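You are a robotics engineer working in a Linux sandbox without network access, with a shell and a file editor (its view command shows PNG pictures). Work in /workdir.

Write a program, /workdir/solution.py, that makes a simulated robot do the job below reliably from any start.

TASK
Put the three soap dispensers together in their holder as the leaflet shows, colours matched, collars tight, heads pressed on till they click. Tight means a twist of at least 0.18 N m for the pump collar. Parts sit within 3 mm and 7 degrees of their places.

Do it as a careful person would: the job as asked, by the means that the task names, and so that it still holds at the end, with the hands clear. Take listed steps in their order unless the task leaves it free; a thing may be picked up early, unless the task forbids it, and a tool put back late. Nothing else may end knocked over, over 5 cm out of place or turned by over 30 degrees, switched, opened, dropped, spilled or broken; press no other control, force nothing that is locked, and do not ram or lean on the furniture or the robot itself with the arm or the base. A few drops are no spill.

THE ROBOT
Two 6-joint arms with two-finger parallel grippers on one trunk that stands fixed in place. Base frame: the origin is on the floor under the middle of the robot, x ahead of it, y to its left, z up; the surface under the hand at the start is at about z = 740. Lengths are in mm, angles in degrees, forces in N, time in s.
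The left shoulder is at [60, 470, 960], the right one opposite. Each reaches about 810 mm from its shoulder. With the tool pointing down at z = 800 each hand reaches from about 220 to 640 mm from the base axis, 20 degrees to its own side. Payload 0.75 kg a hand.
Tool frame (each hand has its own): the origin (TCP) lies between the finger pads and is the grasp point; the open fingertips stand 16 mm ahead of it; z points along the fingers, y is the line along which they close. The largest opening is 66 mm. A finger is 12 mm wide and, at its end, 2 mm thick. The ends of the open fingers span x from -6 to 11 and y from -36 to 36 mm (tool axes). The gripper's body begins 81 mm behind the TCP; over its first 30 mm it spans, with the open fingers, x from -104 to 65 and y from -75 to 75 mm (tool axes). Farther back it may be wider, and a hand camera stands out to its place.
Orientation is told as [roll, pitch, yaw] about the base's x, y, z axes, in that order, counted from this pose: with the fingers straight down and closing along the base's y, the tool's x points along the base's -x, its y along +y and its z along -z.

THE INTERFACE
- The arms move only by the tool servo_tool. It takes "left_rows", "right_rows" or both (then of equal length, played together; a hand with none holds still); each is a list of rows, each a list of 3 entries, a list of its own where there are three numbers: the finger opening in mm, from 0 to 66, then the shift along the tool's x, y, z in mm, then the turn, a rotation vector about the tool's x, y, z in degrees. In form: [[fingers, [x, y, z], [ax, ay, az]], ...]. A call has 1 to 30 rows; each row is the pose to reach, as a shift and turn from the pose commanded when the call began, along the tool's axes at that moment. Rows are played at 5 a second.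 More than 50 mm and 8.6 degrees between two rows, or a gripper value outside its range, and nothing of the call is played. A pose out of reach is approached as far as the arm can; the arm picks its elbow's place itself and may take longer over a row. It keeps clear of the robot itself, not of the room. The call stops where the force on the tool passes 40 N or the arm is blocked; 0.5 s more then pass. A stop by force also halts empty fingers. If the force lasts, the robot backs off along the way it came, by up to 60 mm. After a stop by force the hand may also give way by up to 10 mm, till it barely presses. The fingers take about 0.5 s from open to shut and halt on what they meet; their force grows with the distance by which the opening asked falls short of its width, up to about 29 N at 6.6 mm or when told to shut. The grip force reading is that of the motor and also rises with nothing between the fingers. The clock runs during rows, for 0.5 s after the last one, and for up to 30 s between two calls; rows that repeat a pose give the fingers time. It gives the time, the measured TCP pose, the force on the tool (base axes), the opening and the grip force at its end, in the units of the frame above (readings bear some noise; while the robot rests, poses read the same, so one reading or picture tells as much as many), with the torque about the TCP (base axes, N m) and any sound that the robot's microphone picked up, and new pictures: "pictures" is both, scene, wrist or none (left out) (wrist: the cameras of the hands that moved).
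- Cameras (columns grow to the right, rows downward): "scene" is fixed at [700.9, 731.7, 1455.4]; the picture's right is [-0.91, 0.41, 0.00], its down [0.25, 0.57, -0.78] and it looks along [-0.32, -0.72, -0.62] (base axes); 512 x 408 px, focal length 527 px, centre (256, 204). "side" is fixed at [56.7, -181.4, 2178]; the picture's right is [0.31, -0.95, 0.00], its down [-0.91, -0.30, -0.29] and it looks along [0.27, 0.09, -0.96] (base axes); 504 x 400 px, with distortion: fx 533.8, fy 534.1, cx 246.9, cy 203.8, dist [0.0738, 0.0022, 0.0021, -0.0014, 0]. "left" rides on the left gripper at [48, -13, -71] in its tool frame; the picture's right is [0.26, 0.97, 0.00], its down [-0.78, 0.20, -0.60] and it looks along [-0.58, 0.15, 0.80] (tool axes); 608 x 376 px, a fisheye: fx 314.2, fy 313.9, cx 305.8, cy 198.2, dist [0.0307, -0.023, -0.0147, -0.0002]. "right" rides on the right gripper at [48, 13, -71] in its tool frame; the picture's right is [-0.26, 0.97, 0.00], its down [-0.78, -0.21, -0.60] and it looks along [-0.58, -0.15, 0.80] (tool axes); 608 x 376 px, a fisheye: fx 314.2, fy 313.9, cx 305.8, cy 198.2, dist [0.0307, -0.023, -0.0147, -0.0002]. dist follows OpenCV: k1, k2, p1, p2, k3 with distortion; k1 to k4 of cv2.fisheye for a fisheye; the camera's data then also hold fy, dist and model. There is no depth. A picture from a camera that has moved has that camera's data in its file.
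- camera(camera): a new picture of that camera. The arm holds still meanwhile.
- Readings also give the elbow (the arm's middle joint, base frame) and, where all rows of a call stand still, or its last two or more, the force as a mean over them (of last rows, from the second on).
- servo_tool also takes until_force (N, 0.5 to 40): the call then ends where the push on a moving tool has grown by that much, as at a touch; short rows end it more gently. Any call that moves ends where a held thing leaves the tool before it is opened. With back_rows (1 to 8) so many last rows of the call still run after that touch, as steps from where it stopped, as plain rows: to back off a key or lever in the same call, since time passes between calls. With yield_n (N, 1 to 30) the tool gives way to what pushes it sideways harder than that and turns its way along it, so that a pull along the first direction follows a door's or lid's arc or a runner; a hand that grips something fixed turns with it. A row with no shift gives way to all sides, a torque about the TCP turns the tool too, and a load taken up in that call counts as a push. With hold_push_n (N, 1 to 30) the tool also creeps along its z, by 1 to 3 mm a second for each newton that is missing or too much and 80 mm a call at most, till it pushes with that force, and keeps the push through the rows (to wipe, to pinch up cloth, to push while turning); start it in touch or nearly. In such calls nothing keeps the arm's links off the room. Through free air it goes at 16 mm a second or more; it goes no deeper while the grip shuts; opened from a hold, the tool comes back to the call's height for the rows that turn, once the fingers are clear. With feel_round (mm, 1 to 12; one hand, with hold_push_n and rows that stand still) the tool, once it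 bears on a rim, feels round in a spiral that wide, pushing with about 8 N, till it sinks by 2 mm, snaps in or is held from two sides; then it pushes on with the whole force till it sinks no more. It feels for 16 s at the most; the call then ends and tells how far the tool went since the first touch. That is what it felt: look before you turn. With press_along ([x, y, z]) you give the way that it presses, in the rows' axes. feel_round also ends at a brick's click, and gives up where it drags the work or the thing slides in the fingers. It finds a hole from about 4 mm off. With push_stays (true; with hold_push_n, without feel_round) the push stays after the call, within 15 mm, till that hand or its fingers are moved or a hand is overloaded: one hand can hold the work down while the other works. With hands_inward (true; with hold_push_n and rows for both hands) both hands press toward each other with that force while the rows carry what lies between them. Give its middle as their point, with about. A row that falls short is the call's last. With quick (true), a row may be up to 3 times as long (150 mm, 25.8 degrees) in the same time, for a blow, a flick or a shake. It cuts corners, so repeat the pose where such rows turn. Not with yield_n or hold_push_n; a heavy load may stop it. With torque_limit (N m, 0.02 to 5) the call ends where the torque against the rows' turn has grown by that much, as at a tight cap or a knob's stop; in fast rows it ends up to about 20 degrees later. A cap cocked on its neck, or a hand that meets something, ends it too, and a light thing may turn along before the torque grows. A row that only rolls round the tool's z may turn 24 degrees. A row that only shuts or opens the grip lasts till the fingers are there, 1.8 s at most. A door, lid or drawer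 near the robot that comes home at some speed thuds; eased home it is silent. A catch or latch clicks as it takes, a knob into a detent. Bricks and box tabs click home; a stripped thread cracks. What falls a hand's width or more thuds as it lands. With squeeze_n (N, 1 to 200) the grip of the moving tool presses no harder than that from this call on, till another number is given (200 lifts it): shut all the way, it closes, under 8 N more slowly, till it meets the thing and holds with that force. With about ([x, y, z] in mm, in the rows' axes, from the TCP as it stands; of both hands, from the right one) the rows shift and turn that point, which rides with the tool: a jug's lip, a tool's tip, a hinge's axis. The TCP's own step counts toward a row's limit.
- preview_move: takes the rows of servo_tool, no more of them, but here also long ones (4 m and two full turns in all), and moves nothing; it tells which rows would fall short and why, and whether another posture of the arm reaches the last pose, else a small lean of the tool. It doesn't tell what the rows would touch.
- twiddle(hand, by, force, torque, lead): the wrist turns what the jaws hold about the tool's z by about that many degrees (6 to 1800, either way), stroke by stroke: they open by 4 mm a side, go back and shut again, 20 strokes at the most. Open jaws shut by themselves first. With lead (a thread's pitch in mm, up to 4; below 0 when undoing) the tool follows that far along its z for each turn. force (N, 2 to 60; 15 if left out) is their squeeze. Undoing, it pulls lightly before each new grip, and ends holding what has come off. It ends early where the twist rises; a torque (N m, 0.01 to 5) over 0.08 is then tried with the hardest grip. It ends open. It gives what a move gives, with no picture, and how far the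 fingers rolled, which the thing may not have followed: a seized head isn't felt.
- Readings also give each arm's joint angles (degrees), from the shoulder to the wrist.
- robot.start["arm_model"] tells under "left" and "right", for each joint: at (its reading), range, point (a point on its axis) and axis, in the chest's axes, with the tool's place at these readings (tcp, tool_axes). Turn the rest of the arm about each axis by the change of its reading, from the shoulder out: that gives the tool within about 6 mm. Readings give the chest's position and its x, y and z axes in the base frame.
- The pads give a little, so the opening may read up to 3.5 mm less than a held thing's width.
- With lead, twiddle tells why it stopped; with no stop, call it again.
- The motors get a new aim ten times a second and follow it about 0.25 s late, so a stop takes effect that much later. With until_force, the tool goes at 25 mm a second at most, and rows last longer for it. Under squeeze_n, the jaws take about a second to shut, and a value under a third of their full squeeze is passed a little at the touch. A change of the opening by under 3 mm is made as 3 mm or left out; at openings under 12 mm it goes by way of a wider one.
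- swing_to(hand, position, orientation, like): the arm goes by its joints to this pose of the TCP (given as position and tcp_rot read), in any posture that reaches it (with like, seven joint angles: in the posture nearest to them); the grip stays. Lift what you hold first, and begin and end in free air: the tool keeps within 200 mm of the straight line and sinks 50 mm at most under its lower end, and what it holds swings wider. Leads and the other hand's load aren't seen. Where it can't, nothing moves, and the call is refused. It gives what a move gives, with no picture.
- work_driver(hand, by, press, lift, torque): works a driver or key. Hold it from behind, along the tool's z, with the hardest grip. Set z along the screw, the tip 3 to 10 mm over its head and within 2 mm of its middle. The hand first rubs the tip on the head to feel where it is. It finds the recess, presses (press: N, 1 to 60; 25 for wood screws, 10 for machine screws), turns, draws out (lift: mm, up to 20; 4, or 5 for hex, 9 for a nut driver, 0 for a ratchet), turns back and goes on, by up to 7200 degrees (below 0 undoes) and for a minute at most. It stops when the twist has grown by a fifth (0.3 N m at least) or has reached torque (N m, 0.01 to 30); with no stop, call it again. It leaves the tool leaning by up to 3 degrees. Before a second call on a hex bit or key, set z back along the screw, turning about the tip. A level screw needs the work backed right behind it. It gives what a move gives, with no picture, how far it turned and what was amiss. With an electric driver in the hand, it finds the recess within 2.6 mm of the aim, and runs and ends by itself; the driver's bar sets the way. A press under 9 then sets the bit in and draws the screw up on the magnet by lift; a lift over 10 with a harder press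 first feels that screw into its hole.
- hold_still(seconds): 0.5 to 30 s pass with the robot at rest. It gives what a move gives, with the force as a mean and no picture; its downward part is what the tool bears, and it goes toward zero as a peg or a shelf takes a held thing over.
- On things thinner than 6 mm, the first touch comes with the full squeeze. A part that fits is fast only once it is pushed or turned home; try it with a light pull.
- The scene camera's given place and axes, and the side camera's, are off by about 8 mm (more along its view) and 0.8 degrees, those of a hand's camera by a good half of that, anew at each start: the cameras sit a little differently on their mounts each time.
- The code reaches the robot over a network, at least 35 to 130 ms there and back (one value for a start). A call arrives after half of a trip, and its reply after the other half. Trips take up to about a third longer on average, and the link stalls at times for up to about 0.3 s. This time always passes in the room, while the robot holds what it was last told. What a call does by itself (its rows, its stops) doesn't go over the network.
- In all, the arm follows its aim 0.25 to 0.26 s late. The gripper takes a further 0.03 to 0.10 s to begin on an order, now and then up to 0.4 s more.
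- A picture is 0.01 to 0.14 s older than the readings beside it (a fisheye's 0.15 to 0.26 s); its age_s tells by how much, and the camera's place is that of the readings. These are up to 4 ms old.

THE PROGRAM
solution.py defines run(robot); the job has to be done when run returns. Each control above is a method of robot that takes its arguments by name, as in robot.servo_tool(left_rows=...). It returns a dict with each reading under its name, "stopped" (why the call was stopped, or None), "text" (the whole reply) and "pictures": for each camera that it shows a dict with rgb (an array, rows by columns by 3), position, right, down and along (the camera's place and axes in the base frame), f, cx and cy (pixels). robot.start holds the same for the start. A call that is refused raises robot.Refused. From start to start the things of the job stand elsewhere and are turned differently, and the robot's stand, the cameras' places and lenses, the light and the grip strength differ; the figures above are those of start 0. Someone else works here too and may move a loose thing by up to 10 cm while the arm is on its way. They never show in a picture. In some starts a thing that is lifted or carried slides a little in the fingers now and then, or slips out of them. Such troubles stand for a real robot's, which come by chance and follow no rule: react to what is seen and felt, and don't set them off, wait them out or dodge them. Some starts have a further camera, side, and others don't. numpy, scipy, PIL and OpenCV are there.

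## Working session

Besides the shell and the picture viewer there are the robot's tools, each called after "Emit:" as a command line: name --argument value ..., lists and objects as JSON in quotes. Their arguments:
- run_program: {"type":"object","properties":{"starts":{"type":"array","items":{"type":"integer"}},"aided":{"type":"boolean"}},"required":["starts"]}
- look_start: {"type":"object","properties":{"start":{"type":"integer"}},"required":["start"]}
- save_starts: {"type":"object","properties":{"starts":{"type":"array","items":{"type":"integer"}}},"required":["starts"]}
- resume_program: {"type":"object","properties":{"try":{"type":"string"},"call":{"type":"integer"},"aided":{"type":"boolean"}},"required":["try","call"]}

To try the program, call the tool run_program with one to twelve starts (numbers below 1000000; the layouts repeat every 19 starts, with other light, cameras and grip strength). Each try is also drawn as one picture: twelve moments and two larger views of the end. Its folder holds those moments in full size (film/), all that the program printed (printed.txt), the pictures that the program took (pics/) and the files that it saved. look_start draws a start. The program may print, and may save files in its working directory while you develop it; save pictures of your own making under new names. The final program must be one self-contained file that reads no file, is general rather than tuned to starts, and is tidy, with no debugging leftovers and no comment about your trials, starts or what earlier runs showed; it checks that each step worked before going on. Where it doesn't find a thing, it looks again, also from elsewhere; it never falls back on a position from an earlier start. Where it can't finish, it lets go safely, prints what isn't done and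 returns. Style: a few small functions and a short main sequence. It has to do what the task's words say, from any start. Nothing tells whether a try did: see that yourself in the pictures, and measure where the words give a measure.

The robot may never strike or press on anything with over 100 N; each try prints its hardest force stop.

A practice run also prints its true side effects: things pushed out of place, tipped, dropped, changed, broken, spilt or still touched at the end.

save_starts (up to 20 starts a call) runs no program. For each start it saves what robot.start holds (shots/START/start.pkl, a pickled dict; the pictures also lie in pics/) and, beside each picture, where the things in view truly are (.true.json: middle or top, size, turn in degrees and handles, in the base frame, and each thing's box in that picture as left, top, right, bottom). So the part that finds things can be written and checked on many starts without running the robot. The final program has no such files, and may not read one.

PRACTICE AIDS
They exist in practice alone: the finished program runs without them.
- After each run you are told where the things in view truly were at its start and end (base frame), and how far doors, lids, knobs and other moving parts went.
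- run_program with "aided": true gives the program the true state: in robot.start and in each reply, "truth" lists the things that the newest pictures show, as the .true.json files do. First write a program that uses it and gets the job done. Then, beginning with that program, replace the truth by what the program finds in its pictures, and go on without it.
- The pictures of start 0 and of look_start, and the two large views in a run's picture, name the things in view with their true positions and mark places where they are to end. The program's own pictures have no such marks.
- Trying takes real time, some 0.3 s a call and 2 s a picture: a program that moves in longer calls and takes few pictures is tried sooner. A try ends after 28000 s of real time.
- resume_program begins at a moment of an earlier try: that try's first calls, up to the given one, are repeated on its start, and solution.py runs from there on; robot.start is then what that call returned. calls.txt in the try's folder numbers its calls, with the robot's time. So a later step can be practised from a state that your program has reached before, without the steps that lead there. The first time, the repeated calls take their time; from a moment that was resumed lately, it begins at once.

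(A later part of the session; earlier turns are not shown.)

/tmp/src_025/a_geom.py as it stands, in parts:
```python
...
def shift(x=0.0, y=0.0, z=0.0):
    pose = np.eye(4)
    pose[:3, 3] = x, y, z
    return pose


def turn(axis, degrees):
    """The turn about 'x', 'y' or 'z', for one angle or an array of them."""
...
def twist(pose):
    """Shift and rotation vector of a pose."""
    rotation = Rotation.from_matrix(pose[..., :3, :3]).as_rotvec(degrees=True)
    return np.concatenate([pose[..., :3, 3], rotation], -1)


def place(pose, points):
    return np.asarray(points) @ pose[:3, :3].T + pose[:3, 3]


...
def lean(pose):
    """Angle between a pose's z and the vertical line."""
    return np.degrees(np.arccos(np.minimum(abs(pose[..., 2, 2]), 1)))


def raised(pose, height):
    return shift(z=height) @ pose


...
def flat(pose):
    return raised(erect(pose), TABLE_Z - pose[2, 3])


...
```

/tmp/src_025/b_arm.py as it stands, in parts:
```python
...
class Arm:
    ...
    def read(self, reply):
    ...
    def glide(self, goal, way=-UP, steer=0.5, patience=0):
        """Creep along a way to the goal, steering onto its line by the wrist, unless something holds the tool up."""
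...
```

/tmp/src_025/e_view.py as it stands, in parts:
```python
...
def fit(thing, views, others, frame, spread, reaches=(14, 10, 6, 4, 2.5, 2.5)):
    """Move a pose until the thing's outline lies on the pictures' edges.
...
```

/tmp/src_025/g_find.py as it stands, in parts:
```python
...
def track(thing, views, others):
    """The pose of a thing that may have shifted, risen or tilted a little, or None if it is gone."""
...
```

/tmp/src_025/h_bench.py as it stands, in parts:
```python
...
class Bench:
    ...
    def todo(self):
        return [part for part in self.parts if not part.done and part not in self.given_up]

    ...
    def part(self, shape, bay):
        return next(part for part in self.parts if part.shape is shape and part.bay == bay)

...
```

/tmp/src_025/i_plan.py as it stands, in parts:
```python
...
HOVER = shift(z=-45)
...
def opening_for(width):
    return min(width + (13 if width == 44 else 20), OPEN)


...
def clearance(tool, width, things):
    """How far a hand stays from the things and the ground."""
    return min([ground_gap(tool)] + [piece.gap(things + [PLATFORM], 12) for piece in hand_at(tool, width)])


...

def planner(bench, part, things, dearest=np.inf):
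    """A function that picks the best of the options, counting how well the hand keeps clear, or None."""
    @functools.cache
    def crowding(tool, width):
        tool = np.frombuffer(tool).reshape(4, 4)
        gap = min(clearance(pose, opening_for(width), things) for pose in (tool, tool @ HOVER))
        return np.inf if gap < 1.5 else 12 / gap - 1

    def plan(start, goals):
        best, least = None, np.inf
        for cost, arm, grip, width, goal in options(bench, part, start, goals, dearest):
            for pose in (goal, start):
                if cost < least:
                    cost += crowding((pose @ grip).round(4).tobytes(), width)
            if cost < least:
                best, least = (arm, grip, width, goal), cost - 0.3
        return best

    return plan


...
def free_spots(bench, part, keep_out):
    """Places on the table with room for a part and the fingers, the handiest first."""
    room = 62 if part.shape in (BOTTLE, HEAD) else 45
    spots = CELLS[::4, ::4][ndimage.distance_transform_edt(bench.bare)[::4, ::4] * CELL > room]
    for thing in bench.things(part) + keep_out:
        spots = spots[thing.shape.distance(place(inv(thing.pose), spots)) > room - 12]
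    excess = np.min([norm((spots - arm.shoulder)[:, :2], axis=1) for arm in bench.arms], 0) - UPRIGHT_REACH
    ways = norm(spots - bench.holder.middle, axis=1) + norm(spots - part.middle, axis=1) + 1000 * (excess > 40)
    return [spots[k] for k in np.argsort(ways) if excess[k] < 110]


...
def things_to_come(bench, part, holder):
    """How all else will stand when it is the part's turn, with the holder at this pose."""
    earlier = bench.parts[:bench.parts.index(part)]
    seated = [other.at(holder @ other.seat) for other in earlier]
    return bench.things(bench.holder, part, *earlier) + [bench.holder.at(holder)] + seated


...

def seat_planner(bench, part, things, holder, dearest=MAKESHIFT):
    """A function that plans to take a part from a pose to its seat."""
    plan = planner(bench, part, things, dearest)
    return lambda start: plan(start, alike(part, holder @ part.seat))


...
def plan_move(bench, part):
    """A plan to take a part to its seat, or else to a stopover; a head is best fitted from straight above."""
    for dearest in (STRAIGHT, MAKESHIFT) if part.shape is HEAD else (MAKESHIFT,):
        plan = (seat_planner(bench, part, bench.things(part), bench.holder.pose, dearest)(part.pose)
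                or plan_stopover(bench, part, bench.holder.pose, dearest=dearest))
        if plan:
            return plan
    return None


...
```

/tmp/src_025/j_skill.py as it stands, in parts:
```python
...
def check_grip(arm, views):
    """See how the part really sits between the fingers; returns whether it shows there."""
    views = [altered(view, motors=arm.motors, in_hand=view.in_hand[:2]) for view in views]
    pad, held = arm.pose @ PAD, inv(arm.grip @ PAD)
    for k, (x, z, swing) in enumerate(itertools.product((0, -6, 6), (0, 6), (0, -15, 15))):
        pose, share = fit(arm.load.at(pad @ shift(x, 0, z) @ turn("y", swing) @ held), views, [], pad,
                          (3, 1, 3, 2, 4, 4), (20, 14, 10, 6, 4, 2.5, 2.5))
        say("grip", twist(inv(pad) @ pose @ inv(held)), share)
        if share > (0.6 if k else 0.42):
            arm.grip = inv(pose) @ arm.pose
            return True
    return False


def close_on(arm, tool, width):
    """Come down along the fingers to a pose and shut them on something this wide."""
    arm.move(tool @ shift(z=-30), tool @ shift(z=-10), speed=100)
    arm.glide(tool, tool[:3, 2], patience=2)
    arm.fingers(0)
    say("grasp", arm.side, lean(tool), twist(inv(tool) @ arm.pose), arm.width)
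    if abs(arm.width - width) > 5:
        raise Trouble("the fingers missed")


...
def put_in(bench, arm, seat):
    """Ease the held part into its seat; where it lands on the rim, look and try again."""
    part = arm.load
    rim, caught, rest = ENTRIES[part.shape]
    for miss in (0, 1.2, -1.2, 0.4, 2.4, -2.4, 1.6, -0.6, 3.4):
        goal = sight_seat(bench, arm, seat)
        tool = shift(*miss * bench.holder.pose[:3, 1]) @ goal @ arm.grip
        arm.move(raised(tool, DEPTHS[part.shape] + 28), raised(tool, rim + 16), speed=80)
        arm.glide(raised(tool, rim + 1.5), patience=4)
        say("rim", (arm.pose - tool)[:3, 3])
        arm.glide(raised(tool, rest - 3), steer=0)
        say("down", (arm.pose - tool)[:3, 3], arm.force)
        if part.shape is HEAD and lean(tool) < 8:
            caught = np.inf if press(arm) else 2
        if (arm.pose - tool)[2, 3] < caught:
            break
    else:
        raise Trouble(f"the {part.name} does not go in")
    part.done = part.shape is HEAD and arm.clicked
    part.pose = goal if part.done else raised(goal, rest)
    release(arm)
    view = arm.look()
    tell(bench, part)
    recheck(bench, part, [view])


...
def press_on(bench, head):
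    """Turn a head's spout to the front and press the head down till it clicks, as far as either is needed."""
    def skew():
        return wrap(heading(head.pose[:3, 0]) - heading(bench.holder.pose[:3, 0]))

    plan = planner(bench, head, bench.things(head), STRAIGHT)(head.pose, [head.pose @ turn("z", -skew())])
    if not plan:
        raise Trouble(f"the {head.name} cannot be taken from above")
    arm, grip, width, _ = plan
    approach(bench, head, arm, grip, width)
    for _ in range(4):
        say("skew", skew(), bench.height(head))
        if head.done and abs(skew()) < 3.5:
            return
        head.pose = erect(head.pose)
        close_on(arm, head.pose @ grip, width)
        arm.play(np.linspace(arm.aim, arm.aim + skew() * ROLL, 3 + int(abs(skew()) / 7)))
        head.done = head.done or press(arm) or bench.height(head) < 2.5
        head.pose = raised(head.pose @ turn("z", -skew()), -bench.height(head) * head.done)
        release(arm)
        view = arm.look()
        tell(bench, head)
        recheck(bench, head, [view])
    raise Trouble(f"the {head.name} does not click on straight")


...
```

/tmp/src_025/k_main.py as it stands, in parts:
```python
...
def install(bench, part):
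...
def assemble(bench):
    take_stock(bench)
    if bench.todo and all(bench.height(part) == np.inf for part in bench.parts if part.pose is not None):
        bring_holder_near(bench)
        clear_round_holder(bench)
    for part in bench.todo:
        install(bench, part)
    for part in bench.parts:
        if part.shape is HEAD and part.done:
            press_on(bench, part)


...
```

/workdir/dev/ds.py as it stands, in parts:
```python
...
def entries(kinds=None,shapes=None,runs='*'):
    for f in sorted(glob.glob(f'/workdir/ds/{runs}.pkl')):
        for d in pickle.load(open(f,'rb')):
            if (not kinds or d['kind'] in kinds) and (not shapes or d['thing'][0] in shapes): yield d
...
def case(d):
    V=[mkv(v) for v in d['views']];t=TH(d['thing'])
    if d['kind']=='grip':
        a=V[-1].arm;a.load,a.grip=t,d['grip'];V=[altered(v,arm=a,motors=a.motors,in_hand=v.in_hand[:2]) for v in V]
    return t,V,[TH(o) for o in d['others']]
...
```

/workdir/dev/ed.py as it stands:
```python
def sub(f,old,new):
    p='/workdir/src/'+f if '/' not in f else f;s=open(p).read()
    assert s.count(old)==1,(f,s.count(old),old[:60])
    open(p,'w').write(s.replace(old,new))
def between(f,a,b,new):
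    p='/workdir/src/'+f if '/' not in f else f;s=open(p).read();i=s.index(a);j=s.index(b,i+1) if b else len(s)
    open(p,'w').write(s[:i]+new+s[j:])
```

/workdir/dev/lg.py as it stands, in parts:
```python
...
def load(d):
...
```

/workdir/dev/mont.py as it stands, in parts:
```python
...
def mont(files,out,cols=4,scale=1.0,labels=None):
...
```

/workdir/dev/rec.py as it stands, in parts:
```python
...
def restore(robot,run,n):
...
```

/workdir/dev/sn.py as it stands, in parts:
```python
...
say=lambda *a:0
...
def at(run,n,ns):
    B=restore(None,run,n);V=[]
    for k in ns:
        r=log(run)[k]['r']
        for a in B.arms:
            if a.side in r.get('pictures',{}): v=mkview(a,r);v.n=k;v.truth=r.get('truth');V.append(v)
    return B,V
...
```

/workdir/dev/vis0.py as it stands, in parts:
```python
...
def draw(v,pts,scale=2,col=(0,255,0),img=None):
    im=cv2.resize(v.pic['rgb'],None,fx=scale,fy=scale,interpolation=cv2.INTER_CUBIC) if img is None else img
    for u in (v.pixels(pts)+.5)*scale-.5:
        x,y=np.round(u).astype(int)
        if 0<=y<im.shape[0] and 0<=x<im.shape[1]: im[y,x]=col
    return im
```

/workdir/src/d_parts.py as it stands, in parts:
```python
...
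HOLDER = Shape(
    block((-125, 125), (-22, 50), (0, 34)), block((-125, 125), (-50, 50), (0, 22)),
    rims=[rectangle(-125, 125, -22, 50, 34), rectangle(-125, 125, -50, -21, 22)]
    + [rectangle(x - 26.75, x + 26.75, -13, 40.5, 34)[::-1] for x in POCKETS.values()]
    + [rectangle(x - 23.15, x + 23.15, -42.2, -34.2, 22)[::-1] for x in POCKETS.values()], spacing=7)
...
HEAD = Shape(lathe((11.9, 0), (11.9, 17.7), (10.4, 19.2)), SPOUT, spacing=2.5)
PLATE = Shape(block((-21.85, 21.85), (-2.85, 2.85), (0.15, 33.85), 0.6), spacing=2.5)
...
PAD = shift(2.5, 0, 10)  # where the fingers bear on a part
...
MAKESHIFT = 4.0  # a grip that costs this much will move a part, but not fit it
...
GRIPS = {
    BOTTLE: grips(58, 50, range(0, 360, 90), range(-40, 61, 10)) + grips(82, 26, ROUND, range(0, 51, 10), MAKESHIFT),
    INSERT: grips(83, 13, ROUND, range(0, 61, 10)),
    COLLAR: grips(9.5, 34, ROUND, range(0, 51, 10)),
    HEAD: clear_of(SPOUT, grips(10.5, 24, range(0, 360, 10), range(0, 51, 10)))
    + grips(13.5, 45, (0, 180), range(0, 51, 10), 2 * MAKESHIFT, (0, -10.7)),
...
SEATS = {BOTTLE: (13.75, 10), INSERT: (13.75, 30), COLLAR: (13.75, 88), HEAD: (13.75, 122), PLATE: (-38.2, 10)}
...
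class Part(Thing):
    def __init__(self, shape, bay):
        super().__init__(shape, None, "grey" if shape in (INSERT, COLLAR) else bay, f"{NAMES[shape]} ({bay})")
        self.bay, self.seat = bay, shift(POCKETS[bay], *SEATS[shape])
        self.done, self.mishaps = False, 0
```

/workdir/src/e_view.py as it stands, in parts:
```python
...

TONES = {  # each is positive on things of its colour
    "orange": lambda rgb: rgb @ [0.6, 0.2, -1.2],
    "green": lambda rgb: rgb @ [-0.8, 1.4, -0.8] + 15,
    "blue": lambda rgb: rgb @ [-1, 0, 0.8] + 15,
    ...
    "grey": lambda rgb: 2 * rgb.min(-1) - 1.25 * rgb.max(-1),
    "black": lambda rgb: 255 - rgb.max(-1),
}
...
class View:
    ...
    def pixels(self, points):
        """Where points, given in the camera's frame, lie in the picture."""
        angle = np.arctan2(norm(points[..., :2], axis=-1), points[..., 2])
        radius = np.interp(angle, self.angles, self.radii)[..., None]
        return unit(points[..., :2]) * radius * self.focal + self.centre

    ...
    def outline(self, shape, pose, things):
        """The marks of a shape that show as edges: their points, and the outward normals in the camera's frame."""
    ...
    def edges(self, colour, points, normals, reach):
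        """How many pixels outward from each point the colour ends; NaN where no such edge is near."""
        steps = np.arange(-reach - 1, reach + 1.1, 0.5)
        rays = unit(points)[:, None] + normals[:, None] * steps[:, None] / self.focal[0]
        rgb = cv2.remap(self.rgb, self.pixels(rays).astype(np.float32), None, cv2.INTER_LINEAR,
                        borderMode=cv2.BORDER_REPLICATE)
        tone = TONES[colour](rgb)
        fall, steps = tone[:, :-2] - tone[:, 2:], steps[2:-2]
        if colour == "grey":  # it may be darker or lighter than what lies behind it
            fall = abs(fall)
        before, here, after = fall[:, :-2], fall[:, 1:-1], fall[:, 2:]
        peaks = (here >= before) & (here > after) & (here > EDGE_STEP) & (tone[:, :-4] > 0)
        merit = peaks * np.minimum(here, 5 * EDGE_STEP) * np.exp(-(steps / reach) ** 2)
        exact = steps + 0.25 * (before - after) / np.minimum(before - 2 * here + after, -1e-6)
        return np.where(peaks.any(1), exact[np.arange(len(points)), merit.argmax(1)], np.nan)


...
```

View /workdir/v/b.png

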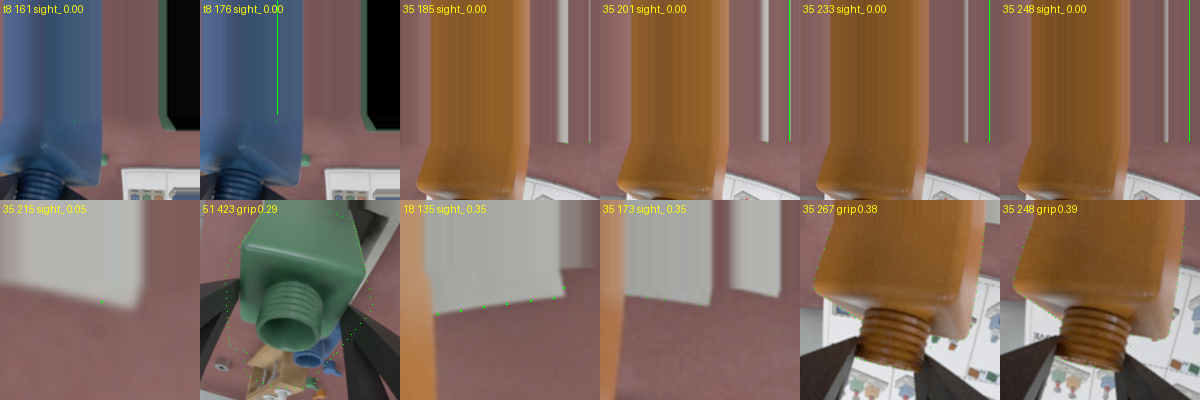

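```bash
cd /workdir && cat dev/pl.py | head -20 | cut -c1-200; python dev/pl.py 025 bottle | cut -c1-220
```

```text
"""compact put_in history for one kind of part: python dev/pl.py RUN kind"""
import sys,glob,re
for f in sorted(glob.glob(f'/workdir/runs/{sys.argv[1]}*/out.txt')):
    on=False;out=''
    for l in open(f):
        l=re.sub(r'\s+',' ',re.sub(r'\[ +','[',l)).replace(' ]',']').replace('-0. ','0 ').replace('0. ','0 ').replace('-0.]','0]').replace('0.]','0]');w=l.split(' ');t=' '.join(w[3:])
        if w[2]=='INSTALL': on=sys.argv[2] in l;out+=f'\n{f.split("/")[3]} {w[0]}] {t}'*on
        elif on and w[2]=='grasp': out+=t
        elif on and w[2]=='grip': out+=f'\n  {w[0][1:]} G{t}'
        elif on and w[2]=='recheck' and sys.argv[2] not in l: out+='R'+t[t.index('['):]
        elif on and w[2] in('rim','down'): out+=t.split(']')[0]+']'
        elif on and w[2] in('TRUE','TROUBLE'): out+='\n     '+t
    print(out,end='')
print()

025_start20 [145] bottle (orange) left 9.99 [0.1 0.3 -0.5 -0.2 -0.2 0.7] 48.9 
  159 G[0.1 -0.3 -0.6 0.5 0.3 -0.6] 0.99 right 9.82 [-0.4 0 1.9 -0.1 0.1 -0.1] 48.9 
  191 G[-0.3 0.4 -1.5 0.1 -0.3 0.5] 0.89 R[-0.7 -0.5 -0.5 0 0 0.1] [-0.2 0.4 26.3][0.5 0.3 -0.6]
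     orange bottle [-80.5 13.2 55.] [750.0, 840.0] 91.0 0 
025_start20 [215] bottle (green) left 30.06 [-0.5 -0.6 0.6 0.1 0.1 -0.7] 48.9 
  233 G[-0.6 -0.3 -0.1 -0.2 0.1 0.2] 0.92 R[-1.4 -1.2 -0.4 -0.1 0.2 0.2] [-0.4 1.7 22.1][1.2 -1.5 -0.2]
     green bottle [0.5 15. 55.] [750.0, 840.0] 90.0 0 
025_start20 [262] bottle (blue) left 20.03 [-0.7 0 0.4 0 0 -0.3] 48.9 
  280 G[-0.7 -0.3 -0.5 -0.1 0.1 0] 0.97 R[0.3 0 -0.3 0 0 -0.2] [0.1 0.1 23.7][1.7 -1.9 -0.7]
     blue bottle [79.5 14.8 55.] [750.0, 840.0] 0.0 0 
025_start22 [163] bottle (green) left 20.21 [-1.3 0.3 -0.1 -0.2 -0.5 -0.1] 49.0 
  179 G[-1.5 -0.1 1. 0 0.3 -0.8] 0.91 R[1.5 0 -1.2 0 0.1 -0.3] [0 0.9 22.9][1.3 -1. -0.6]
     green bottle [1. 14.5 55.] [750.0, 840.0] 90.0 0 
025_start22 [208] bottle (blue) left 40.14 [0.7 1.2 -0.2 -0.2 -0.3 -0.5] 49.2 
  227 G[-0.9 -0.1 1.4 0.1 0.9 1.4] 0.99 R[-2.5 0.3 0.3 0 0.1 0.4] [-0.9 0 23.9][-0.8 -2.1 -2.3]
     blue bottle [80.7 14.2 55.] [750.0, 840.0] -1.0 0 right 1.17 [0.1 1.2 1.4 -0.4 -0.6 0.4] 49.2 
  274 G[0.2 0.1 -0.5 0.7 -0.4 -0.7] 0.83 R[2.1 -0.9 0.7 0 0.1 -0.4] [-0.1 0.2 25.4][0.6 0.8 -0.3]
     blue bottle [80.5 15.7 55.] [750.0, 840.0] -89.0 0 
025_start22 [298] bottle (orange) left 10.09 [-1. 0.8 -0.4 -0.5 -0.4 0.5] 49.0 
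  315 G[0 0 -0.2 0.6 0.4 -0.8] 0.92 R[0.8 -0.1 -0.5 0 0 -0.3] [0.7 0.3 25.1][1. -0.8 -1.1]
     orange bottle [-79.9 13.8 55.] [750.0, 840.0] -180.0 0 
025_start34 [235] bottle (green) left 10.15 [-0.6 0.4 1.9 0 -0.1 0.1] 49.0 
  251 G[-1.3 0.5 -0.3 0.1 -0.2 -0.1] 0.86 R[1.1 0.2 0.2 -0.1 -0.1 -0.1] [0 -0.4 25.][1.2 -0.5 -0.1]
     green bottle [-0.7 14.5 55.] [750.0, 840.0] 90.0 0 
025_start34 [279] bottle (blue) left 30.25 [0.1 -0.3 0 0.2 0.2 -0.3] 49.0 
  295 G[0.4 0.5 0 0 -0.2 0.3] 0.99 R[-1. -0.6 0.2 -0.2 0.1 -0.1] [-0.5 -0.5 25.7][0 -1.3 -0.8]
     blue bottle [80.3 14.3 55.] [750.0, 840.0] 0.0 0 
025_start34 [322] bottle (orange) left 0.16 [0.5 0.5 0.7 0.2 0.1 -0.9] 49.0 
  338 G[0 0.3 -0.6 -0.3 0 0.7] 0.93 R[1.2 0.6 -0.1 -0.1 -0.2 0] [-0.2 -0.1 22.2][0.8 -0.2 -0.8]
     orange bottle [-79.8 14.3 55.] [750.0, 840.0] 0.0 0 
025_start37 [135] bottle (orange) left 38.94 [0.6 -0.5 0 0.1 0.1 -0.2] 49.0 
  153 G[0.7 0.2 -0.2 0.6 1.9 0.2] 1.0 R[2.5 0.5 -1.1 0 -0.5 -0.6] [-0.7 -0.6 25.6][0 -2.5 -1.1]
     orange bottle [-79.7 14.4 55.] [750.0, 840.0] 0.0 0 
025_start37 [178] bottle (green) left 20.0 [-1.8 -0.2 1. 0.1 -0.4 0.1] 49.0 
  195 G[-0.5 0 -0.3 0.2 0.5 0.2] 0.86 R[-1.3 2.3 0.4 0.1 0 0.9] [0.3 1.1 23.1][1.4 -1.4 19.3]
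  214 G[0 0 0.1 0.1 0.1 0] 0.82 R[0 0.1 0.2 0.1 0 0.1] [0 -0.4 25.9][2.3 -1. 20.2]
  232 G[0 0 0 0 0 0] 0.84 R[0.1 0 0 0.1 0 0] [0.4 0.6 22.][0.4 -1.6 -0.5]
     green bottle [-0.3 13.1 55.] [750.0, 840.0] 0.0 0 
025_start37 [258] bottle (blue) left 9.73 [-0.8 0.4 -0.6 -0.1 0.2 -0.2] 49.0 
  273 G[-0.1 0 -0.6 0.5 0.1 -0.1] 0.96 R[-0.7 -0.7 -0.1 0.2 -0.2 -0.5] [0.4 -0.1 25.9][0.7 -1.5 19.2]
  288 G[0 0 0 0 0 -0.1] 0.97 R[0.2 0.2 0.1 0.2 -0.2 0] [-0.4 0.4 20.5][1.4 -0.7 19.4]
  306 G[0 0 0 0 0.1 0] 0.98 R[-0.1 -0.1 -0.2 0.2 -0.2 0] [0.2 0.5 25.8][0.1 -2.3 0.1]
     blue bottle [79.9 13.1 55.] [750.0, 840.0] 0.0 0 
025_start38 [125] bottle (orange) left 0.19 [0.5 0.3 1.4 -0.1 0.1 0.3] 49.0 
  142 G[0.3 2. -0.8 0 -0.4 -0.7] 0.95 R[1.2 1.4 -0.5 0 0 -0.1] [0.8 0.5 25.8][0.9 0.7 -0.5]
     orange bottle [-80.8 13.8 55.] [750.0, 840.0] -90.0 0 
025_start38 [167] bottle (green) left 10.05 [-0.8 -0.1 0.8 0 -0.3 -0.1] 49.0 
  182 G[-0.3 2. -0.8 -0.3 0.4 -0.1] 0.8 R[0.6 0.4 -0.2 0 0 0] [0.6 0.2 26.][1.4 0 -0.2]
     green bottle [-0.8 14.3 55.] [750.0, 840.0] 0.0 0 
025_start38 [207] bottle (blue) right 20.13 [-0.1 -0.3 2.1 -0.3 0.5 0.4] 49.0 
  226 G[-0.2 0 -0.7 0.7 -0.5 -0.3] 0.96 R[-1.7 -1.8 0.7 0 0 -0.1] [-0.8 0.6 24.9][1.2 0.1 -0.4]
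     blue bottle [79.3 14.8 55.] [750.0, 840.0] 90.0 0 
025_start42 [218] bottle (green) left 10.18 [0 -0.5 0.8 0.2 0.2 0.1] 49.0 
  232 G[-0.3 0.1 0 0.2 0.2 0] 0.81 R[0.7 0.1 0.3 0 0 -0.1] [0.1 0.2 23.6][1.1 -0.7 -1.3]
     green bottle [0 14.3 55.] [750.0, 840.0] 90.0 0 
025_start42 [258] bottle (blue) left 30.05 [0.1 0.7 1.1 -0.2 0.3 0.4] 49.0 
  274 G[-0.2 0.1 0.1 0.3 0.4 -0.3] 0.98 R[-0.2 0.3 0.1 -0.1 0.1 0.1] [-2.1 0.1 23.][0.1 -1.2 -0.9]
     blue bottle [80.8 14.5 55.] [750.0, 840.0] 1.0 0 
025_start42 [305] bottle (orange) left 30.38 [-2.2 -0.1 1.2 -0.1 -0.2 -0.7] 49.1 
  323 G[-0.9 0.1 0.4 0.2 0.8 0.4] 0.75 R[-0.7 -0.1 0.2 0 0 0.2] [-0.1 0.7 23.6][1.3 -0.6 -1.]
     orange bottle [-79.6 14.9 55.] [750.0, 840.0] -180.0 0 
025_start43 [173] bottle (orange) right 40.17 [-0.6 0.2 -1. -0.1 0.1 0.4] 24.5 
  185 G[-0.2 0.3 -0.6 -0.4 0.8 -1.8] 0.89 right 9.97 [0.2 -0.4 0.7 0.2 0.1 0.2] 49.0 
  213 G[-0.4 -0.2 -0.5 -0.3 0 0.1] 0.85 R[-0.2 -0.1 -0.1 0 -0.1 0.2] [-0.5 0.6 25.][0.6 1. 18.2]
  229 G[0 0 0 -0.1 0.1 0.1] 0.84 R[0.1 0.5 0 0 -0.1 0.2] [-0.7 0.4 23.2][-0.3 1.3 19.1]
  248 G[0.1 0 0 0 0 0] 0.83 R[-0.1 -0.1 0.1 0 -0.1 0.1] [-0.4 -0.3 23.5][1.2 1. 18.]
  267 G[-0.1 0 0.1 0 0.2 -0.1] 0.83 R[-0.1 -0.3 -0.3 0 -0.2 -0.2] [-2.2 -1. 22.8][0.8 0.6 -0.3]
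     orange bottle [-80.6 15.1 55.] [750.0, 840.0] 91.0 0 
025_start43 [296] bottle (green) left 19.96 [-0.7 0.1 0 0.1 0 -0.3] 49.0 
  312 G[-1.3 0.3 0.2 -0.2 0 0.2] 0.92 R[0.4 0.6 0.8 0.1 0.1 -0.4] [-0.8 2. 22.6][1.7 -1.1 0]
     green bottle [1. 14.1 55.] [750.0, 840.0] 90.0 0 
025_start43 [340] bottle (blue) right 30.07 [-0.9 -0.7 0.1 0.4 0 -0.1] 49.0 
  358 G[-0.7 -0.3 -0.3 -0.3 0.1 0.3] 0.86 R[-0.2 -0.6 -0.2 0 0 0.4] [-1.3 -0.3 25.4][0.2 0.6 0]
     blue bottle [80 15.7 55.] [750.0, 840.0] 1.0 0 
025_start49 [111] bottle (orange) left 0.22 [-0.5 -0.1 -0.3 0 -0.3 0.3] 49.0 
  125 G[-0.6 0.2 -0.3 0 0.3 -0.5] 0.93 R[-0.1 0.1 -0.3 0 0 0] [-0.5 1. 23.][0.9 -0.1 -0.7]
     orange bottle [-79.1 13.5 55.] [750.0, 840.0] 0.0 0 
025_start49 [154] bottle (green) left 10.07 [-0.2 -0.1 0 -0.2 -0.1 0.3] 49.0 
  169 G[-0.8 0.1 0 0.1 0.4 -0.1] 0.89 R[-0.1 -0.2 0.4 0 0 0.1] [-0.6 0.9 22.7][1.8 -1. 19.2]
  188 G[0 0 0 -0.1 0.1 -0.1] 0.92 R[0.3 -0.1 0.2 0 0 0] [-0.6 1.2 22.][0.9 -0.3 -0.5]
     green bottle [0.9 14.3 55.] [750.0, 840.0] -180.0 0 
025_start49 [215] bottle (blue) left 19.9 [0.2 -0.2 -0.4 0.3 0.5 -0.3] 49.0 
  230 G[-0.2 0 -0.3 -0.4 -0.6 0.2] 0.91 R[-0.2 -1.1 -1.2 0 -0.1 -0.2] [-1. 0.9 21.9][-0.4 -1.7 1.7]
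     blue bottle [81. 15. 55.] [750.0, 840.0] -90.0 0 
025_start50 [171] bottle (green) left 10.31 [0.6 -0.7 2.4 0.2 0.4 0.3] 48.8 
  188 G[0 0.2 0 0 -0.4 -0.3] 0.85 R[0.6 0 0.4 0.1 0 0.1] [-0.5 0.9 23.2][1.9 -0.9 18.]
  206 G[0 0 0 -0.1 -0.1 -0.1] 0.91 R[0.3 0.2 -0.1 0 0 0.1] [1. 0.8 22.2][0.9 -1. 18.9]
  224 G[0 0 0 0 0 0.1] 0.94 R[-0.1 -0.1 0 0 0 0] [0.1 0.3 25.6][1.8 -0.5 -0.5]
     green bottle [0.1 13.2 55.] [750.0, 840.0] -179.0 0 
025_start50 [248] bottle (blue) left 31.24 [0.1 -0.3 -0.1 -0.1 -0.3 -0.2] 48.8 
  265 G[0.6 0.3 -0.7 0.4 -0.2 0] 0.98 R[-0.5 -0.1 0.4 -0.1 0 -0.2] [-1.6 -1. 20.5][0.4 -2.4 18.5]
  285 G[0 0 0 -0.1 -0.4 0] 0.99 R[0.3 -0.3 -0.3 -0.1 0.1 0] [-1.1 -0.5 25.2][0.1 -2.2 17.9]
  301 G[0 0.1 -0.1 0 -1.4 -0.2] 0.99 R[-0.2 0.1 0.3 -0.1 0 0] [-0.6 -0.5 23.4][0.9 -2.3 17.9]
  318 G[0 0 -0.1 -0.4 -1.8 -0.1] 0.98 R[0.3 0.3 -0.1 -0.1 0.1 0] [-0.7 -0.2 24.3][1.2 -2.9 20]
  335 G[0 0 -0.1 0.1 -0.8 0] 0.99 R[0 -0.1 0.1 -0.1 0.1 0] [-0.2 -0.3 26.2][0.6 -4.1 20]
  353 G[0 0 -0.3 0 -2.3 -0.1] 0.99 R[-0.1 0.3 -0.2 -0.1 0.1 0] [-1.2 -0.2 23.9][2.7 -1.4 -0.3]
     blue bottle [79.1 13.8 55.] [750.0, 840.0] -90.0 0 
025_start50 [381] bottle (orange) left 0.31 [1.2 -0.2 1.2 0.2 -0.1 0.2] 48.8 
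  397 G[0.6 0.1 -0.5 0 0.1 -0.4] 0.94 R[0.3 -0.5 -0.2 0.1 0 0] [0.1 0.5 22.6][1.4 -1. -0.6]
     orange bottle [-79.7 14.6 55.] [750.0, 840.0] 90.0 0 
025_start51 [223] bottle (orange) right 9.94 [1. 0.2 0.4 -0.1 -0.3 0] 49.0 
  237 G[1.4 -0.6 5.7 0.2 1.1 0] 0.83 R[-1.1 -0.1 -0.4 -0.1 -0.1 -0.1] [-0.8 0 25.6][-0.1 0.8 0.3]
     orange bottle [-80.6 15.1 55.] [750.0, 840.0] -90.0 0 
025_start51 [262] bottle (green) 
     the bottle (green) is not where it should be 
025_start51 [307] bottle (blue) left 30.01 [0 -0.1 0.6 0.2 -0.2 -0.4] 49.0 
  323 G[0.9 0.8 1.4 0.1 0.2 -0.4] 0.91 R[-0.3 3.2 -0.2 0 0.1 -0.2] [-0.5 0.7 20.2][0.8 -1. 18.8]
  342 G[0 0 0 -0.1 -0.3 0.1] 0.92 R[-0.3 0.3 0.2 0 0 -0.1] [0.7 0.6 24.7][1.7 -1.9 19.2]
  359 G[0 0 -0.1 0 0.9 -0.1] 0.89 R[0 -0.1 -0.1 0 0 0] [0.8 1.4 20.6][2. -1.3 19.2]
  379 G[0 0 -0.1 0.1 0.8 -0.1] 0.87 R[0.2 -0.1 0 0 0 0] [0 1.4 22.2][1.5 -1.2 0.2]
     blue bottle [80.6 13.5 55.] [750.0, 840.0] 90.0 0 
025_start51 [409] bottle (green) left 19.97 [0.1 0.6 -0.6 0 0.1 0.8] 49.0 
  423 G[2.3 0.2 2.6 0.5 -0.8 1.8] 0.37 
  423 G[2.1 0.6 1.9 -0.4 -2.1 -0.3] 0.36 
  423 G[-1.7 0.6 0.5 0.2 4.1 -1.1] 0.23 
  423 G[2.2 0.3 2.7 0.4 -0.7 1.4] 0.37 
  423 G[4.8 1.3 11.3 -2. -1.7 -4.9] 0.43 
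  423 G[6.3 0.6 16.2 -0.1 0.3 -0.9] 0.98 R[0.2 -0.8 0.2 0 0 0.2] [-0.2 1.5 23.2][2.2 -2. -0.6]
     green bottle [1. 14.1 55.] [750.0, 840.0] -180.0 0 
025_start52 [191] bottle (orange) left 30.01 [-0.8 0.2 0.5 0 0.1 0] 49.0 
  208 G[0.8 0.5 -0.8 0.5 0.2 0.1] 0.8 R[0.9 -0.2 -0.1 0 0 -0.4] [0.9 0 24.1][1.1 -1.6 -0.8]
     orange bottle [-78.8 14.4 55.] [750.0, 840.0] -90.0 0 
025_start52 [236] bottle (green) left 30.05 [-0.7 -0.1 1.3 0.2 0.2 0.1] 49.0 
  254 G[1.3 0.6 2.3 -0.3 -1. -0.1] 0.82 R[-0.9 -0.1 0.5 0 0 0.6] [0.8 0.9 25.6][1.2 -1. -0.1]
     green bottle [1.2 14. 55.] [750.0, 840.0] -180.0 0 
025_start52 [282] bottle (blue) right 40.21 [-1.3 -1. -0.2 0.1 -0.3 0] 25.0 
  299 G[-1.4 -0.5 -0.7 -1.1 -0.3 -0.6] 0.87 left 29.96 [-1.5 -0.4 0.9 0 0 0.3] 49.0 
  333 G[-1.3 0.6 0.4 0 -0.4 -0.4] 0.95 R[0.9 1.2 -0.3 0 0 -0.8] [1.4 0.7 25.3][1.9 -1.1 22.6]
  346 G[1.1 0 2.9 -0.1 1.2 0.1] 0.92 R[0.5 -0.3 0 0 -0.1 0.3] [0.6 1.3 25.][1.3 -1.2 20.7]
  364 G[0 0 0 -0.1 0 0] 0.92 R[-0.2 -0.1 -0.1 0 0 0] [1.7 0.6 25.4][2.9 -0.5 18.6]
  381 G[0 0 0 0.1 0.1 0] 0.94 R[-0.2 0.3 0.2 0 -0.1 -0.2] [0.5 0.8 23.3][1.8 -1.7 20.6]
  400 G[0 0 0 0 0 0] 0.94 R[0 -0.2 -0.1 0 -0.1 0] [0.1 0.4 25.2][0.3 -2.2 20.8]
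  417 G[0 0 0 0 0.2 0] 0.93 R[0.2 -0.2 0.1 0 -0.1 0.1] [1.2 0.8 24.9][2.9 -1.4 -0.3]
     blue bottle [81.2 13.6 55.] [750.0, 840.0] 90.0 0 
025_start54 [75] bottle (orange) left 19.39 [-0.7 0.3 -0.3 -0.3 0.3 -0.1] 49.0 
     the left arm stopped: stopped in row 5 (left hand): the held thing left the tool; the commanded pose is now the measured one 
025_start54 [132] bottle (green) left 29.44 [-1.1 -1.7 0.8 0.1 -0.2 0.4] 49.0 
  149 G[1.1 0.5 1.9 0.2 -0.6 0] 0.89 R[-2.6 -0.9 -0.3 0 0.2 0.1] [1. 0.3 21.4][1.4 -1. -0.3]
     green bottle [1. 13. 55.] [750.0, 840.0] -90.0 0 
025_start54 [179] bottle (blue) right 39.9 [-1.5 -0.6 0.2 0.4 -0.2 0] 49.0 
  199 G[-0.4 0.1 -0.7 -0.6 0.1 0.2] 0.84 R[2.4 0.6 0.2 0 0 0] [-1.3 0.5 25.9][1. 0.3 -0.1]
     blue bottle [81. 14. 55.] [750.0, 840.0] -90.0 0 
025_start54 [225] bottle (orange) left 18.97 [-0.7 -1.3 -0.3 0.2 0.3 0.2] 49.0 
  244 G[1.1 0.5 -1.7 0.2 -1.1 0.4] 0.88 R[-1.8 -0.1 0.1 -0.1 0 0] [1.1 0.6 25.8][1.7 -1.1 18.5]
  261 G[0 0 -0.1 0.1 0 0] 0.87 R[0.1 0 0.1 -0.1 0 0.1] [0.5 0.2 25.8][0.9 -2. -0.6]
     orange bottle [-80 14. 55.] [750.0, 840.0] 90.0 0 
```

```bash
cd /workdir && python - <<'E'
exec(open('dev/ed.py').read())
between('j_skill.py','''    pad, held = arm.pose @ PAD''','def close_on','''    pad, held = arm.pose @ PAD, inv(arm.grip @ PAD)
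    best_share = 0.5
    for x, z, swing in itertools.product((0, -6, 6), (0, 6, 14), (0, -15, 15)):
        pose, share = fit(arm.load.at(pad @ shift(x, 0, z) @ turn("y", swing) @ held), views, [], pad,
                          (3, 1, 3, 2, 4, 4), (20, 14, 10, 6, 4, 2.5, 2.5))
        if share > best_share + 0.1:
            say("grip", twist(inv(pad) @ pose @ inv(held)), share)
            arm.grip, best_share = inv(pose) @ arm.pose, share
        if best_share > 0.85:
            break
    return best_share > 0.5


''')
sub('j_skill.py','arm.glide(raised(tool, rest - 3), steer=0)','arm.glide(raised(tool, rest - 3), steer=0.2)')
sub('i_plan.py','def planner(bench, part, things, dearest=np.inf):','def planner(bench, part, things, dearest=np.inf, margin=1.5):')
sub('i_plan.py','np.inf if gap < 1.5 else','np.inf if gap < margin else')
sub('i_plan.py','''holder, dearest=MAKESHIFT):
    """A function that plans to take a part from a pose to its seat."""
    plan = planner(bench, part, things, dearest)''','''holder, dearest=MAKESHIFT, margin=3.0):
    """A function that plans to take a part from a pose to its seat."""
    plan = planner(bench, part, things, dearest, margin)''')
sub('i_plan.py','bench.holder.pose, dearest)(part.pose)','bench.holder.pose, dearest, 2.0)(part.pose)')
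sub('i_plan.py','earlier = bench.parts[:bench.parts.index(part)]','earlier = bench.todo[:bench.todo.index(part)]')
sub('i_plan.py','''    return [spots[k] for k in np.argsort(ways) if''','''    ways += 100 * part.mishaps * bench.dice.random(len(spots))
    return [spots[k] for k in np.argsort(ways) if''')
E
dev/mk.sh /dev/null; python - <<'E'
exec(open('dev/sn.py').read())
B=restore(None,'025_start42',218);h=B.holder.pose
for sh in SEATS:
    p=B.part(sh,'green');T=things_to_come(B,p,h);R={}
    for grip,w,c in GRIPS[sh]:
        if c<MAKESHIFT: R.setdefault(round(lean(grip)),[]).append([min(clearance(P@grip,opening_for(w),T),clearance(P@grip@HOVER,opening_for(w),T)) for P in (h@p.seat,p.pose)])
    print(p.name,{k:np.max(v,0).round(1).tolist() for k,v in R.items()})
for run,n,bay in (('025_start42',1293,'green'),('025_start51',1374,'blue')):
    B=restore(None,run,n);p=B.part(PLATE,bay)
    for _ in range(2): a,g,w,goal=plan_move(B,p);print(a.side,lean(g),twist(goal));p.pose=goal
E
```

```text
bottle (green) {40: [12, 12], 30: [12, 12], 20: [12, 12], 10: [12, 12], 0: [12, 12]}
pump insert (green) {0: [7.7, 8.5], 10: [6.1, 7.6], 20: [5.2, 6.8], 30: [4.4, 6.3], 40: [4.5, 6.0]}
collar (green) {0: [9.9, 12.0], 10: [8.3, 12.0], 20: [7.0, 12.0], 30: [6.9, 12.0], 40: [6.4, 8.8]}
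pump head (green) {0: [12, 12], 10: [12, 12], 20: [12, 12], 30: [12, 12], 40: [12.0, 12.0]}
name plate (green) {10: [-6.1, 7.6], 5: [-8.9, 7.6], 0: [-12.2, 7.7], 15: [-2.5, 7.6], 20: [1.9, 7.6], 25: [6.9, 7.6], 30: [7.2, 7.6], 35: [7.0, 7.7], 40: [6.9, 7.7], 45: [-0.2, 7.8]}
left 19.999999999999993 [440.  60. 740.   0.   0. -45.]
left 25.000000000000004 [333.52 -48.71 749.75  -0.14   0.06 102.09]
left 0.0 [320. 160. 740.   0.   0. -15.]
right 30.000000000000004 [ 351.69 -128.67  750.      0.      0.    -78.94]
```

```bash
cd /workdir && python - <<'E'
exec(open('dev/ed.py').read())
sub('d_parts.py','self.done, self.mishaps = False, 0','self.done, self.clicked, self.mishaps = False, False, 0')
sub('j_skill.py','''    part.done = part.shape is HEAD and arm.clicked
    part.pose = goal if part.done else''','''    part.clicked = part.shape is HEAD and arm.clicked
    part.pose = goal if part.clicked else''')
sub('j_skill.py','if head.done and abs','if head.clicked and abs')
sub('j_skill.py','head.done = head.done or','head.clicked = head.clicked or')
sub('j_skill.py','* head.done)','* head.clicked)')
sub('k_main.py','''        if part.shape is HEAD and part.done:
            press_on(bench, part)
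''','''        if part.shape is HEAD and part.done:  # check the spouts, as the name plates went in under them
            part.done = False
            install(bench, part)
''')
E
dev/mk.sh /dev/null; cat > /tmp/e7.py <<'E'
exec(open('/workdir/dev/ds.py').read())
import time;t0=time.time();n=0
for d in entries(None,None,sys.argv[1]):
    t,V,O=case(d);n+=1
    if d['kind']=='grip':
        a=V[0].arm;p=a.pose@inv(a.grip) if check_grip(a,V) else None
    else:
        if sum(len(v.outline(t.shape,t.pose,O)[0]) for v in V)<20: continue
        p=track(t.at(flat(t.pose)) if t.shape is HOLDER else t,V,O)
    q=d['result']
    if (p is None)!=(q is None) or p is not None and norm(place(p,t.shape.middle)-place(q,t.shape.middle))>2.5: print(d['run'][2:],d['n'],d['kind'],t.name,None if p is None else twist(inv(t.pose)@p).round(),None if q is None else twist(inv(t.pose)@q).round())
print(n,time.time()-t0)
E
(timeout 570 python /tmp/e7.py "025*" > /tmp/m1.txt 2>&1 & timeout 570 python /tmp/e7.py "02[34]*" > /tmp/m2.txt 2>&1; wait); cat /tmp/m1.txt /tmp/m2.txt | sed -E 's/\. +/ /g; s/-0/0/g'
```

```text
5_start34 1222 set_down name plate (blue) [ 0 -6 0 -10 0 1.] [0 0 0 0 0 1.]
5_start37 445 grip pump insert (blue) [ 0 1 0 0 0 0.] [ 17 4 2 3 -13 0.]
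5_start37 474 put_in pump insert (blue) None [-1 1 0 0 0 -1.]
5_start42 1248 set_down name plate (blue) [ -1 -6 0 -10 0 0.] [-1 0 0 0 0 0.]
5_start50 920 grip pump head (orange) None [ 0 -1 1 -3 0 2.]
5_start50 1234 set_down name plate (blue) [ -2 -6 0 -10 0 1.] [-2 0 0 0 0 0.]
5_start52 609 sight_seat bottle (orange) [ 1 6 -3 4 1 1.] [ 1 1 0 0 0 -1.]
5_start52 940 grip pump head (orange) [-1 -2 -1 4 -3 -1.] [-1 -1 0 1 -1 0.]
5_start54 302 sight_seat bottle (orange) [ 6 8 -2 5 -4 1.] [ 1 1 0 0 0 0.]
5_start54 351 grip pump insert (green) [0 0 1 0 0 -1.] [0 0 -1 0 -1 0.]
1220 91.48532247543335
4_start19 934 put_in pump head (green) None [ 12 1 -12 -2 -3 -2.]
4_start19 1234 approach name plate (blue) [ 7 1 0 0 0 1.] [ 6 -2 -8 0 1 0.]
4_start21 153 grip bottle (green) [ 1 0 -8 -1 0 0.] [ 1 1 -2 0 0 0.]
4_start25 213 sight_seat bottle (orange) [-3 4 -3 3 1 -1.] [-2 0 0 0 0 -1.]
4_start25 471 sight_seat bottle (green) [-5 -2 -3 -2 3 2.] [-1 -1 0 0 0 1.]
4_start30 976 grip pump head (orange) None [0 2 0 2 0 0.]
4_start31 418 sight_seat bottle (blue) [0 0 -1 0 0 -1.] [ 2 2 -3 2 -1 -1.]
4_start33 762 grip pump head (orange) None [0 1 -2 0 0 -1.]
4_start35 145 grip bottle (orange) None [0 -2 -3 -1 0 0.]
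4_start35 161 grip bottle (orange) None [ 3 4 -5 2 -2 -1.]
4_start35 173 grip bottle (orange) None [ 1 2 0 1 -1 0.]
4_start35 185 grip bottle (orange) None [ 2 2 0 1 -1 -1.]
4_start35 201 grip bottle (orange) None [ 0 0 0 0 0 0.]
4_start35 215 grip bottle (orange) None [ 0 1 0 1 0 -1.]
4_start35 233 grip bottle (orange) None [0 0 0 0 0 0.]
4_start35 248 grip bottle (orange) None [ 0 0 0 0 0 0.]
4_start35 267 grip bottle (orange) None [ 1 2 0 1 -1 0.]
4_start35 371 grip bottle (orange) None [ 2 2 0 1 -1 -1.]
4_start35 386 grip bottle (orange) None [ 0 0 0 0 0 -1.]
4_start35 402 grip bottle (orange) None [ 2 1 -6 1 -1 -1.]
4_start35 675 grip pump insert (blue) [ 0 0 0 0 -1 0.] None
4_start35 762 grip pump insert (blue) [ 0 1 0 0 0 0.] [-1 1 3 1 -1 0.]
1067 87.84570598602295
```

```bash
cd /workdir && cat >> dev/ds.py <<'E'
def marks(v,t,O,size=260):
    P,N=v.outline(t.shape,t.pose,O);S=place(inv(v.pose)@t.pose,P)
    if not len(S): return np.zeros((size,size,3),np.uint8)
    ok=abs(v.edges(t.colour,S,N,2.5))<1.5;u=v.pixels(S);c=(u.min(0)+u.max(0))/2;sc=min(size/((u.max(0)-u.min(0)).max()+30),5)
    im=draw(v,S[:0],sc)
    for p,o in zip((u+.5)*sc-.5,ok): cv2.circle(im,tuple(p.round().astype(int).tolist()),1,(0,255,0) if o else (255,0,255),-1)
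    return cv2.getRectSubPix(im,(size,size),tuple(np.round(c*sc)+.5))
def get(run,n,kind): return next(d for d in entries([kind],None,run) if d['n']==n)
E
cat > /tmp/e8.py <<'E'
exec(open('/workdir/dev/ds.py').read())
ims=[];lab=[]
for run,n,k in [('025_start34',1222,'set_down'),('025_start42',1248,'set_down'),('025_start50',920,'grip'),('024_start33',762,'grip'),('025_start52',609,'sight_seat'),('025_start54',302,'sight_seat'),('024_start25',471,'sight_seat'),('024_start21',153,'grip')]:
    d=get(run,n,k);t,V,O=case(d)
    for v in V: ims.append(marks(v,t.at(d['result']),O,250));lab.append(f'{run[-2:]} {v.n}')
mont(ims,'v/a.png',5,1,lab)
E
python /tmp/e8.py
```

```text
(no output)
```

View /workdir/v/a.png

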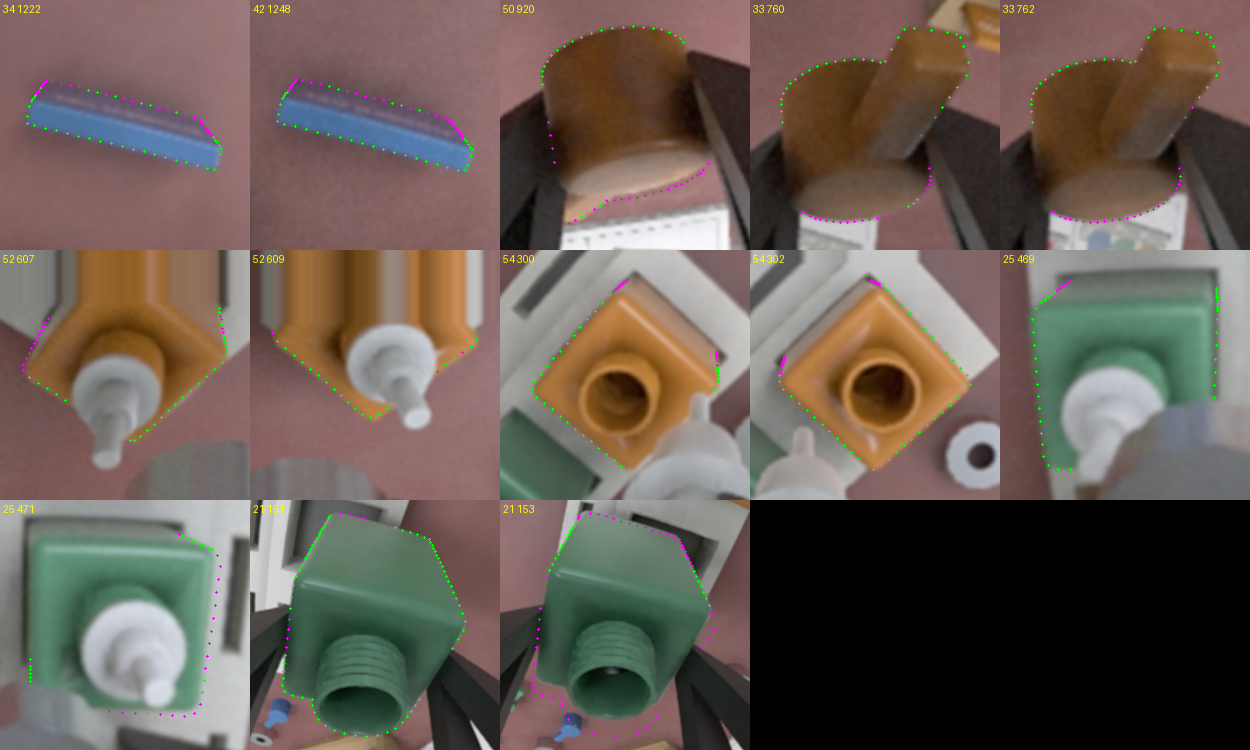

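```bash
cd /workdir && python - <<'E'
exec(open('dev/ed.py').read())
sub('e_view.py','TONES = {  # each is positive on things of its colour','TONES = {')
sub('e_view.py','-0.8] + 15','-0.8]');sub('e_view.py','0.8] + 15','0.8]');sub('e_view.py','255 - rgb.max','-rgb.max')
sub('e_view.py',' & (tone[:, :-4] > 0)\n','\n')
sub('e_view.py','fall = abs(fall)\n','fall = abs(fall) * (tone[:, :-2] > 0)\n')
E
(timeout 570 python /tmp/e7.py "025*" > /tmp/m1.txt 2>&1 & timeout 570 python /tmp/e7.py "02[34]*" > /tmp/m2.txt 2>&1; wait); cat /tmp/m1.txt /tmp/m2.txt | grep -v "start35.*bottle" | sed -E 's/\. +/ /g; s/-0/0/g';  timeout 300 python /tmp/e6.py "INSERT COLLAR" v/a.png
```

```text
5_start37 445 grip pump insert (blue) [ 0 1 0 0 0 0.] [ 17 4 2 3 -13 0.]
5_start37 474 put_in pump insert (blue) None [-1 1 0 0 0 -1.]
5_start50 920 grip pump head (orange) None [ 0 -1 1 -3 0 2.]
5_start54 351 grip pump insert (green) [0 0 1 0 0 -1.] [0 0 -1 0 -1 0.]
1220 84.87335729598999
4_start19 934 put_in pump head (green) None [ 12 1 -12 -2 -3 -2.]
4_start21 153 grip bottle (green) [ 1 0 -9 -1 0 0.] [ 1 1 -2 0 0 0.]
4_start30 505 sight_seat bottle (blue) [-2 -1 0 0 0 0.] [-4 -3 -3 -1 1 1.]
4_start31 418 sight_seat bottle (blue) [0 0 -1 0 0 -1.] [ 2 2 -3 2 -1 -1.]
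4_start31 495 sight_seat bottle (orange) [ 0 1 -1 0 0 1.] [ 0 2 -3 0 1 1.]
4_start35 675 grip pump insert (blue) [ 0 0 0 0 -1 0.] None
4_start35 762 grip pump insert (blue) [ 1 1 0 0 0 0.] [-1 1 3 1 -1 0.]
1067 80.41589617729187
('COLLAR', 'approach') 88 [0.   0.98 1.   1.   1.   1.   1.  ]
('COLLAR', 'ghost on top') 72 [0.04 0.1  0.14 0.2  0.28 0.31 0.32]
('COLLAR', 'grip') 88 [0.81 0.83 0.86 0.92 0.99 1.   1.  ]
('COLLAR', 'put_in') 71 [0.68 0.78 0.82 0.93 0.98 1.   1.  ]
('COLLAR', 'set_down') 16 [1. 1. 1. 1. 1. 1. 1.]
('COLLAR', 'sight_seat') 77 [0.83 0.84 0.88 0.94 0.98 1.   1.  ]
('COLLAR', 'tighten') 72 [0.79 0.84 0.87 0.94 1.   1.   1.  ]
('COLLAR', 'wronggrip') 88 [0.09 0.1  0.13 0.26 0.34 0.37 0.45]
('INSERT', 'approach') 73 [0.71 0.91 0.95 0.98 1.   1.   1.  ]
('INSERT', 'ghost on top') 72 [0.22 0.26 0.3  0.36 0.42 0.45 0.51]
('INSERT', 'grip') 78 [0.73 0.75 0.8  0.92 0.96 0.97 0.97]
('INSERT', 'put_in') 72 [0.12 0.87 0.93 0.98 1.   1.   1.  ]
('INSERT', 'set_down') 1 [0.96 0.96 0.96 0.96 0.96 0.96 0.96]
('INSERT', 'wronggrip') 78 [0.   0.   0.33 0.52 0.68 0.72 0.78]
3
```

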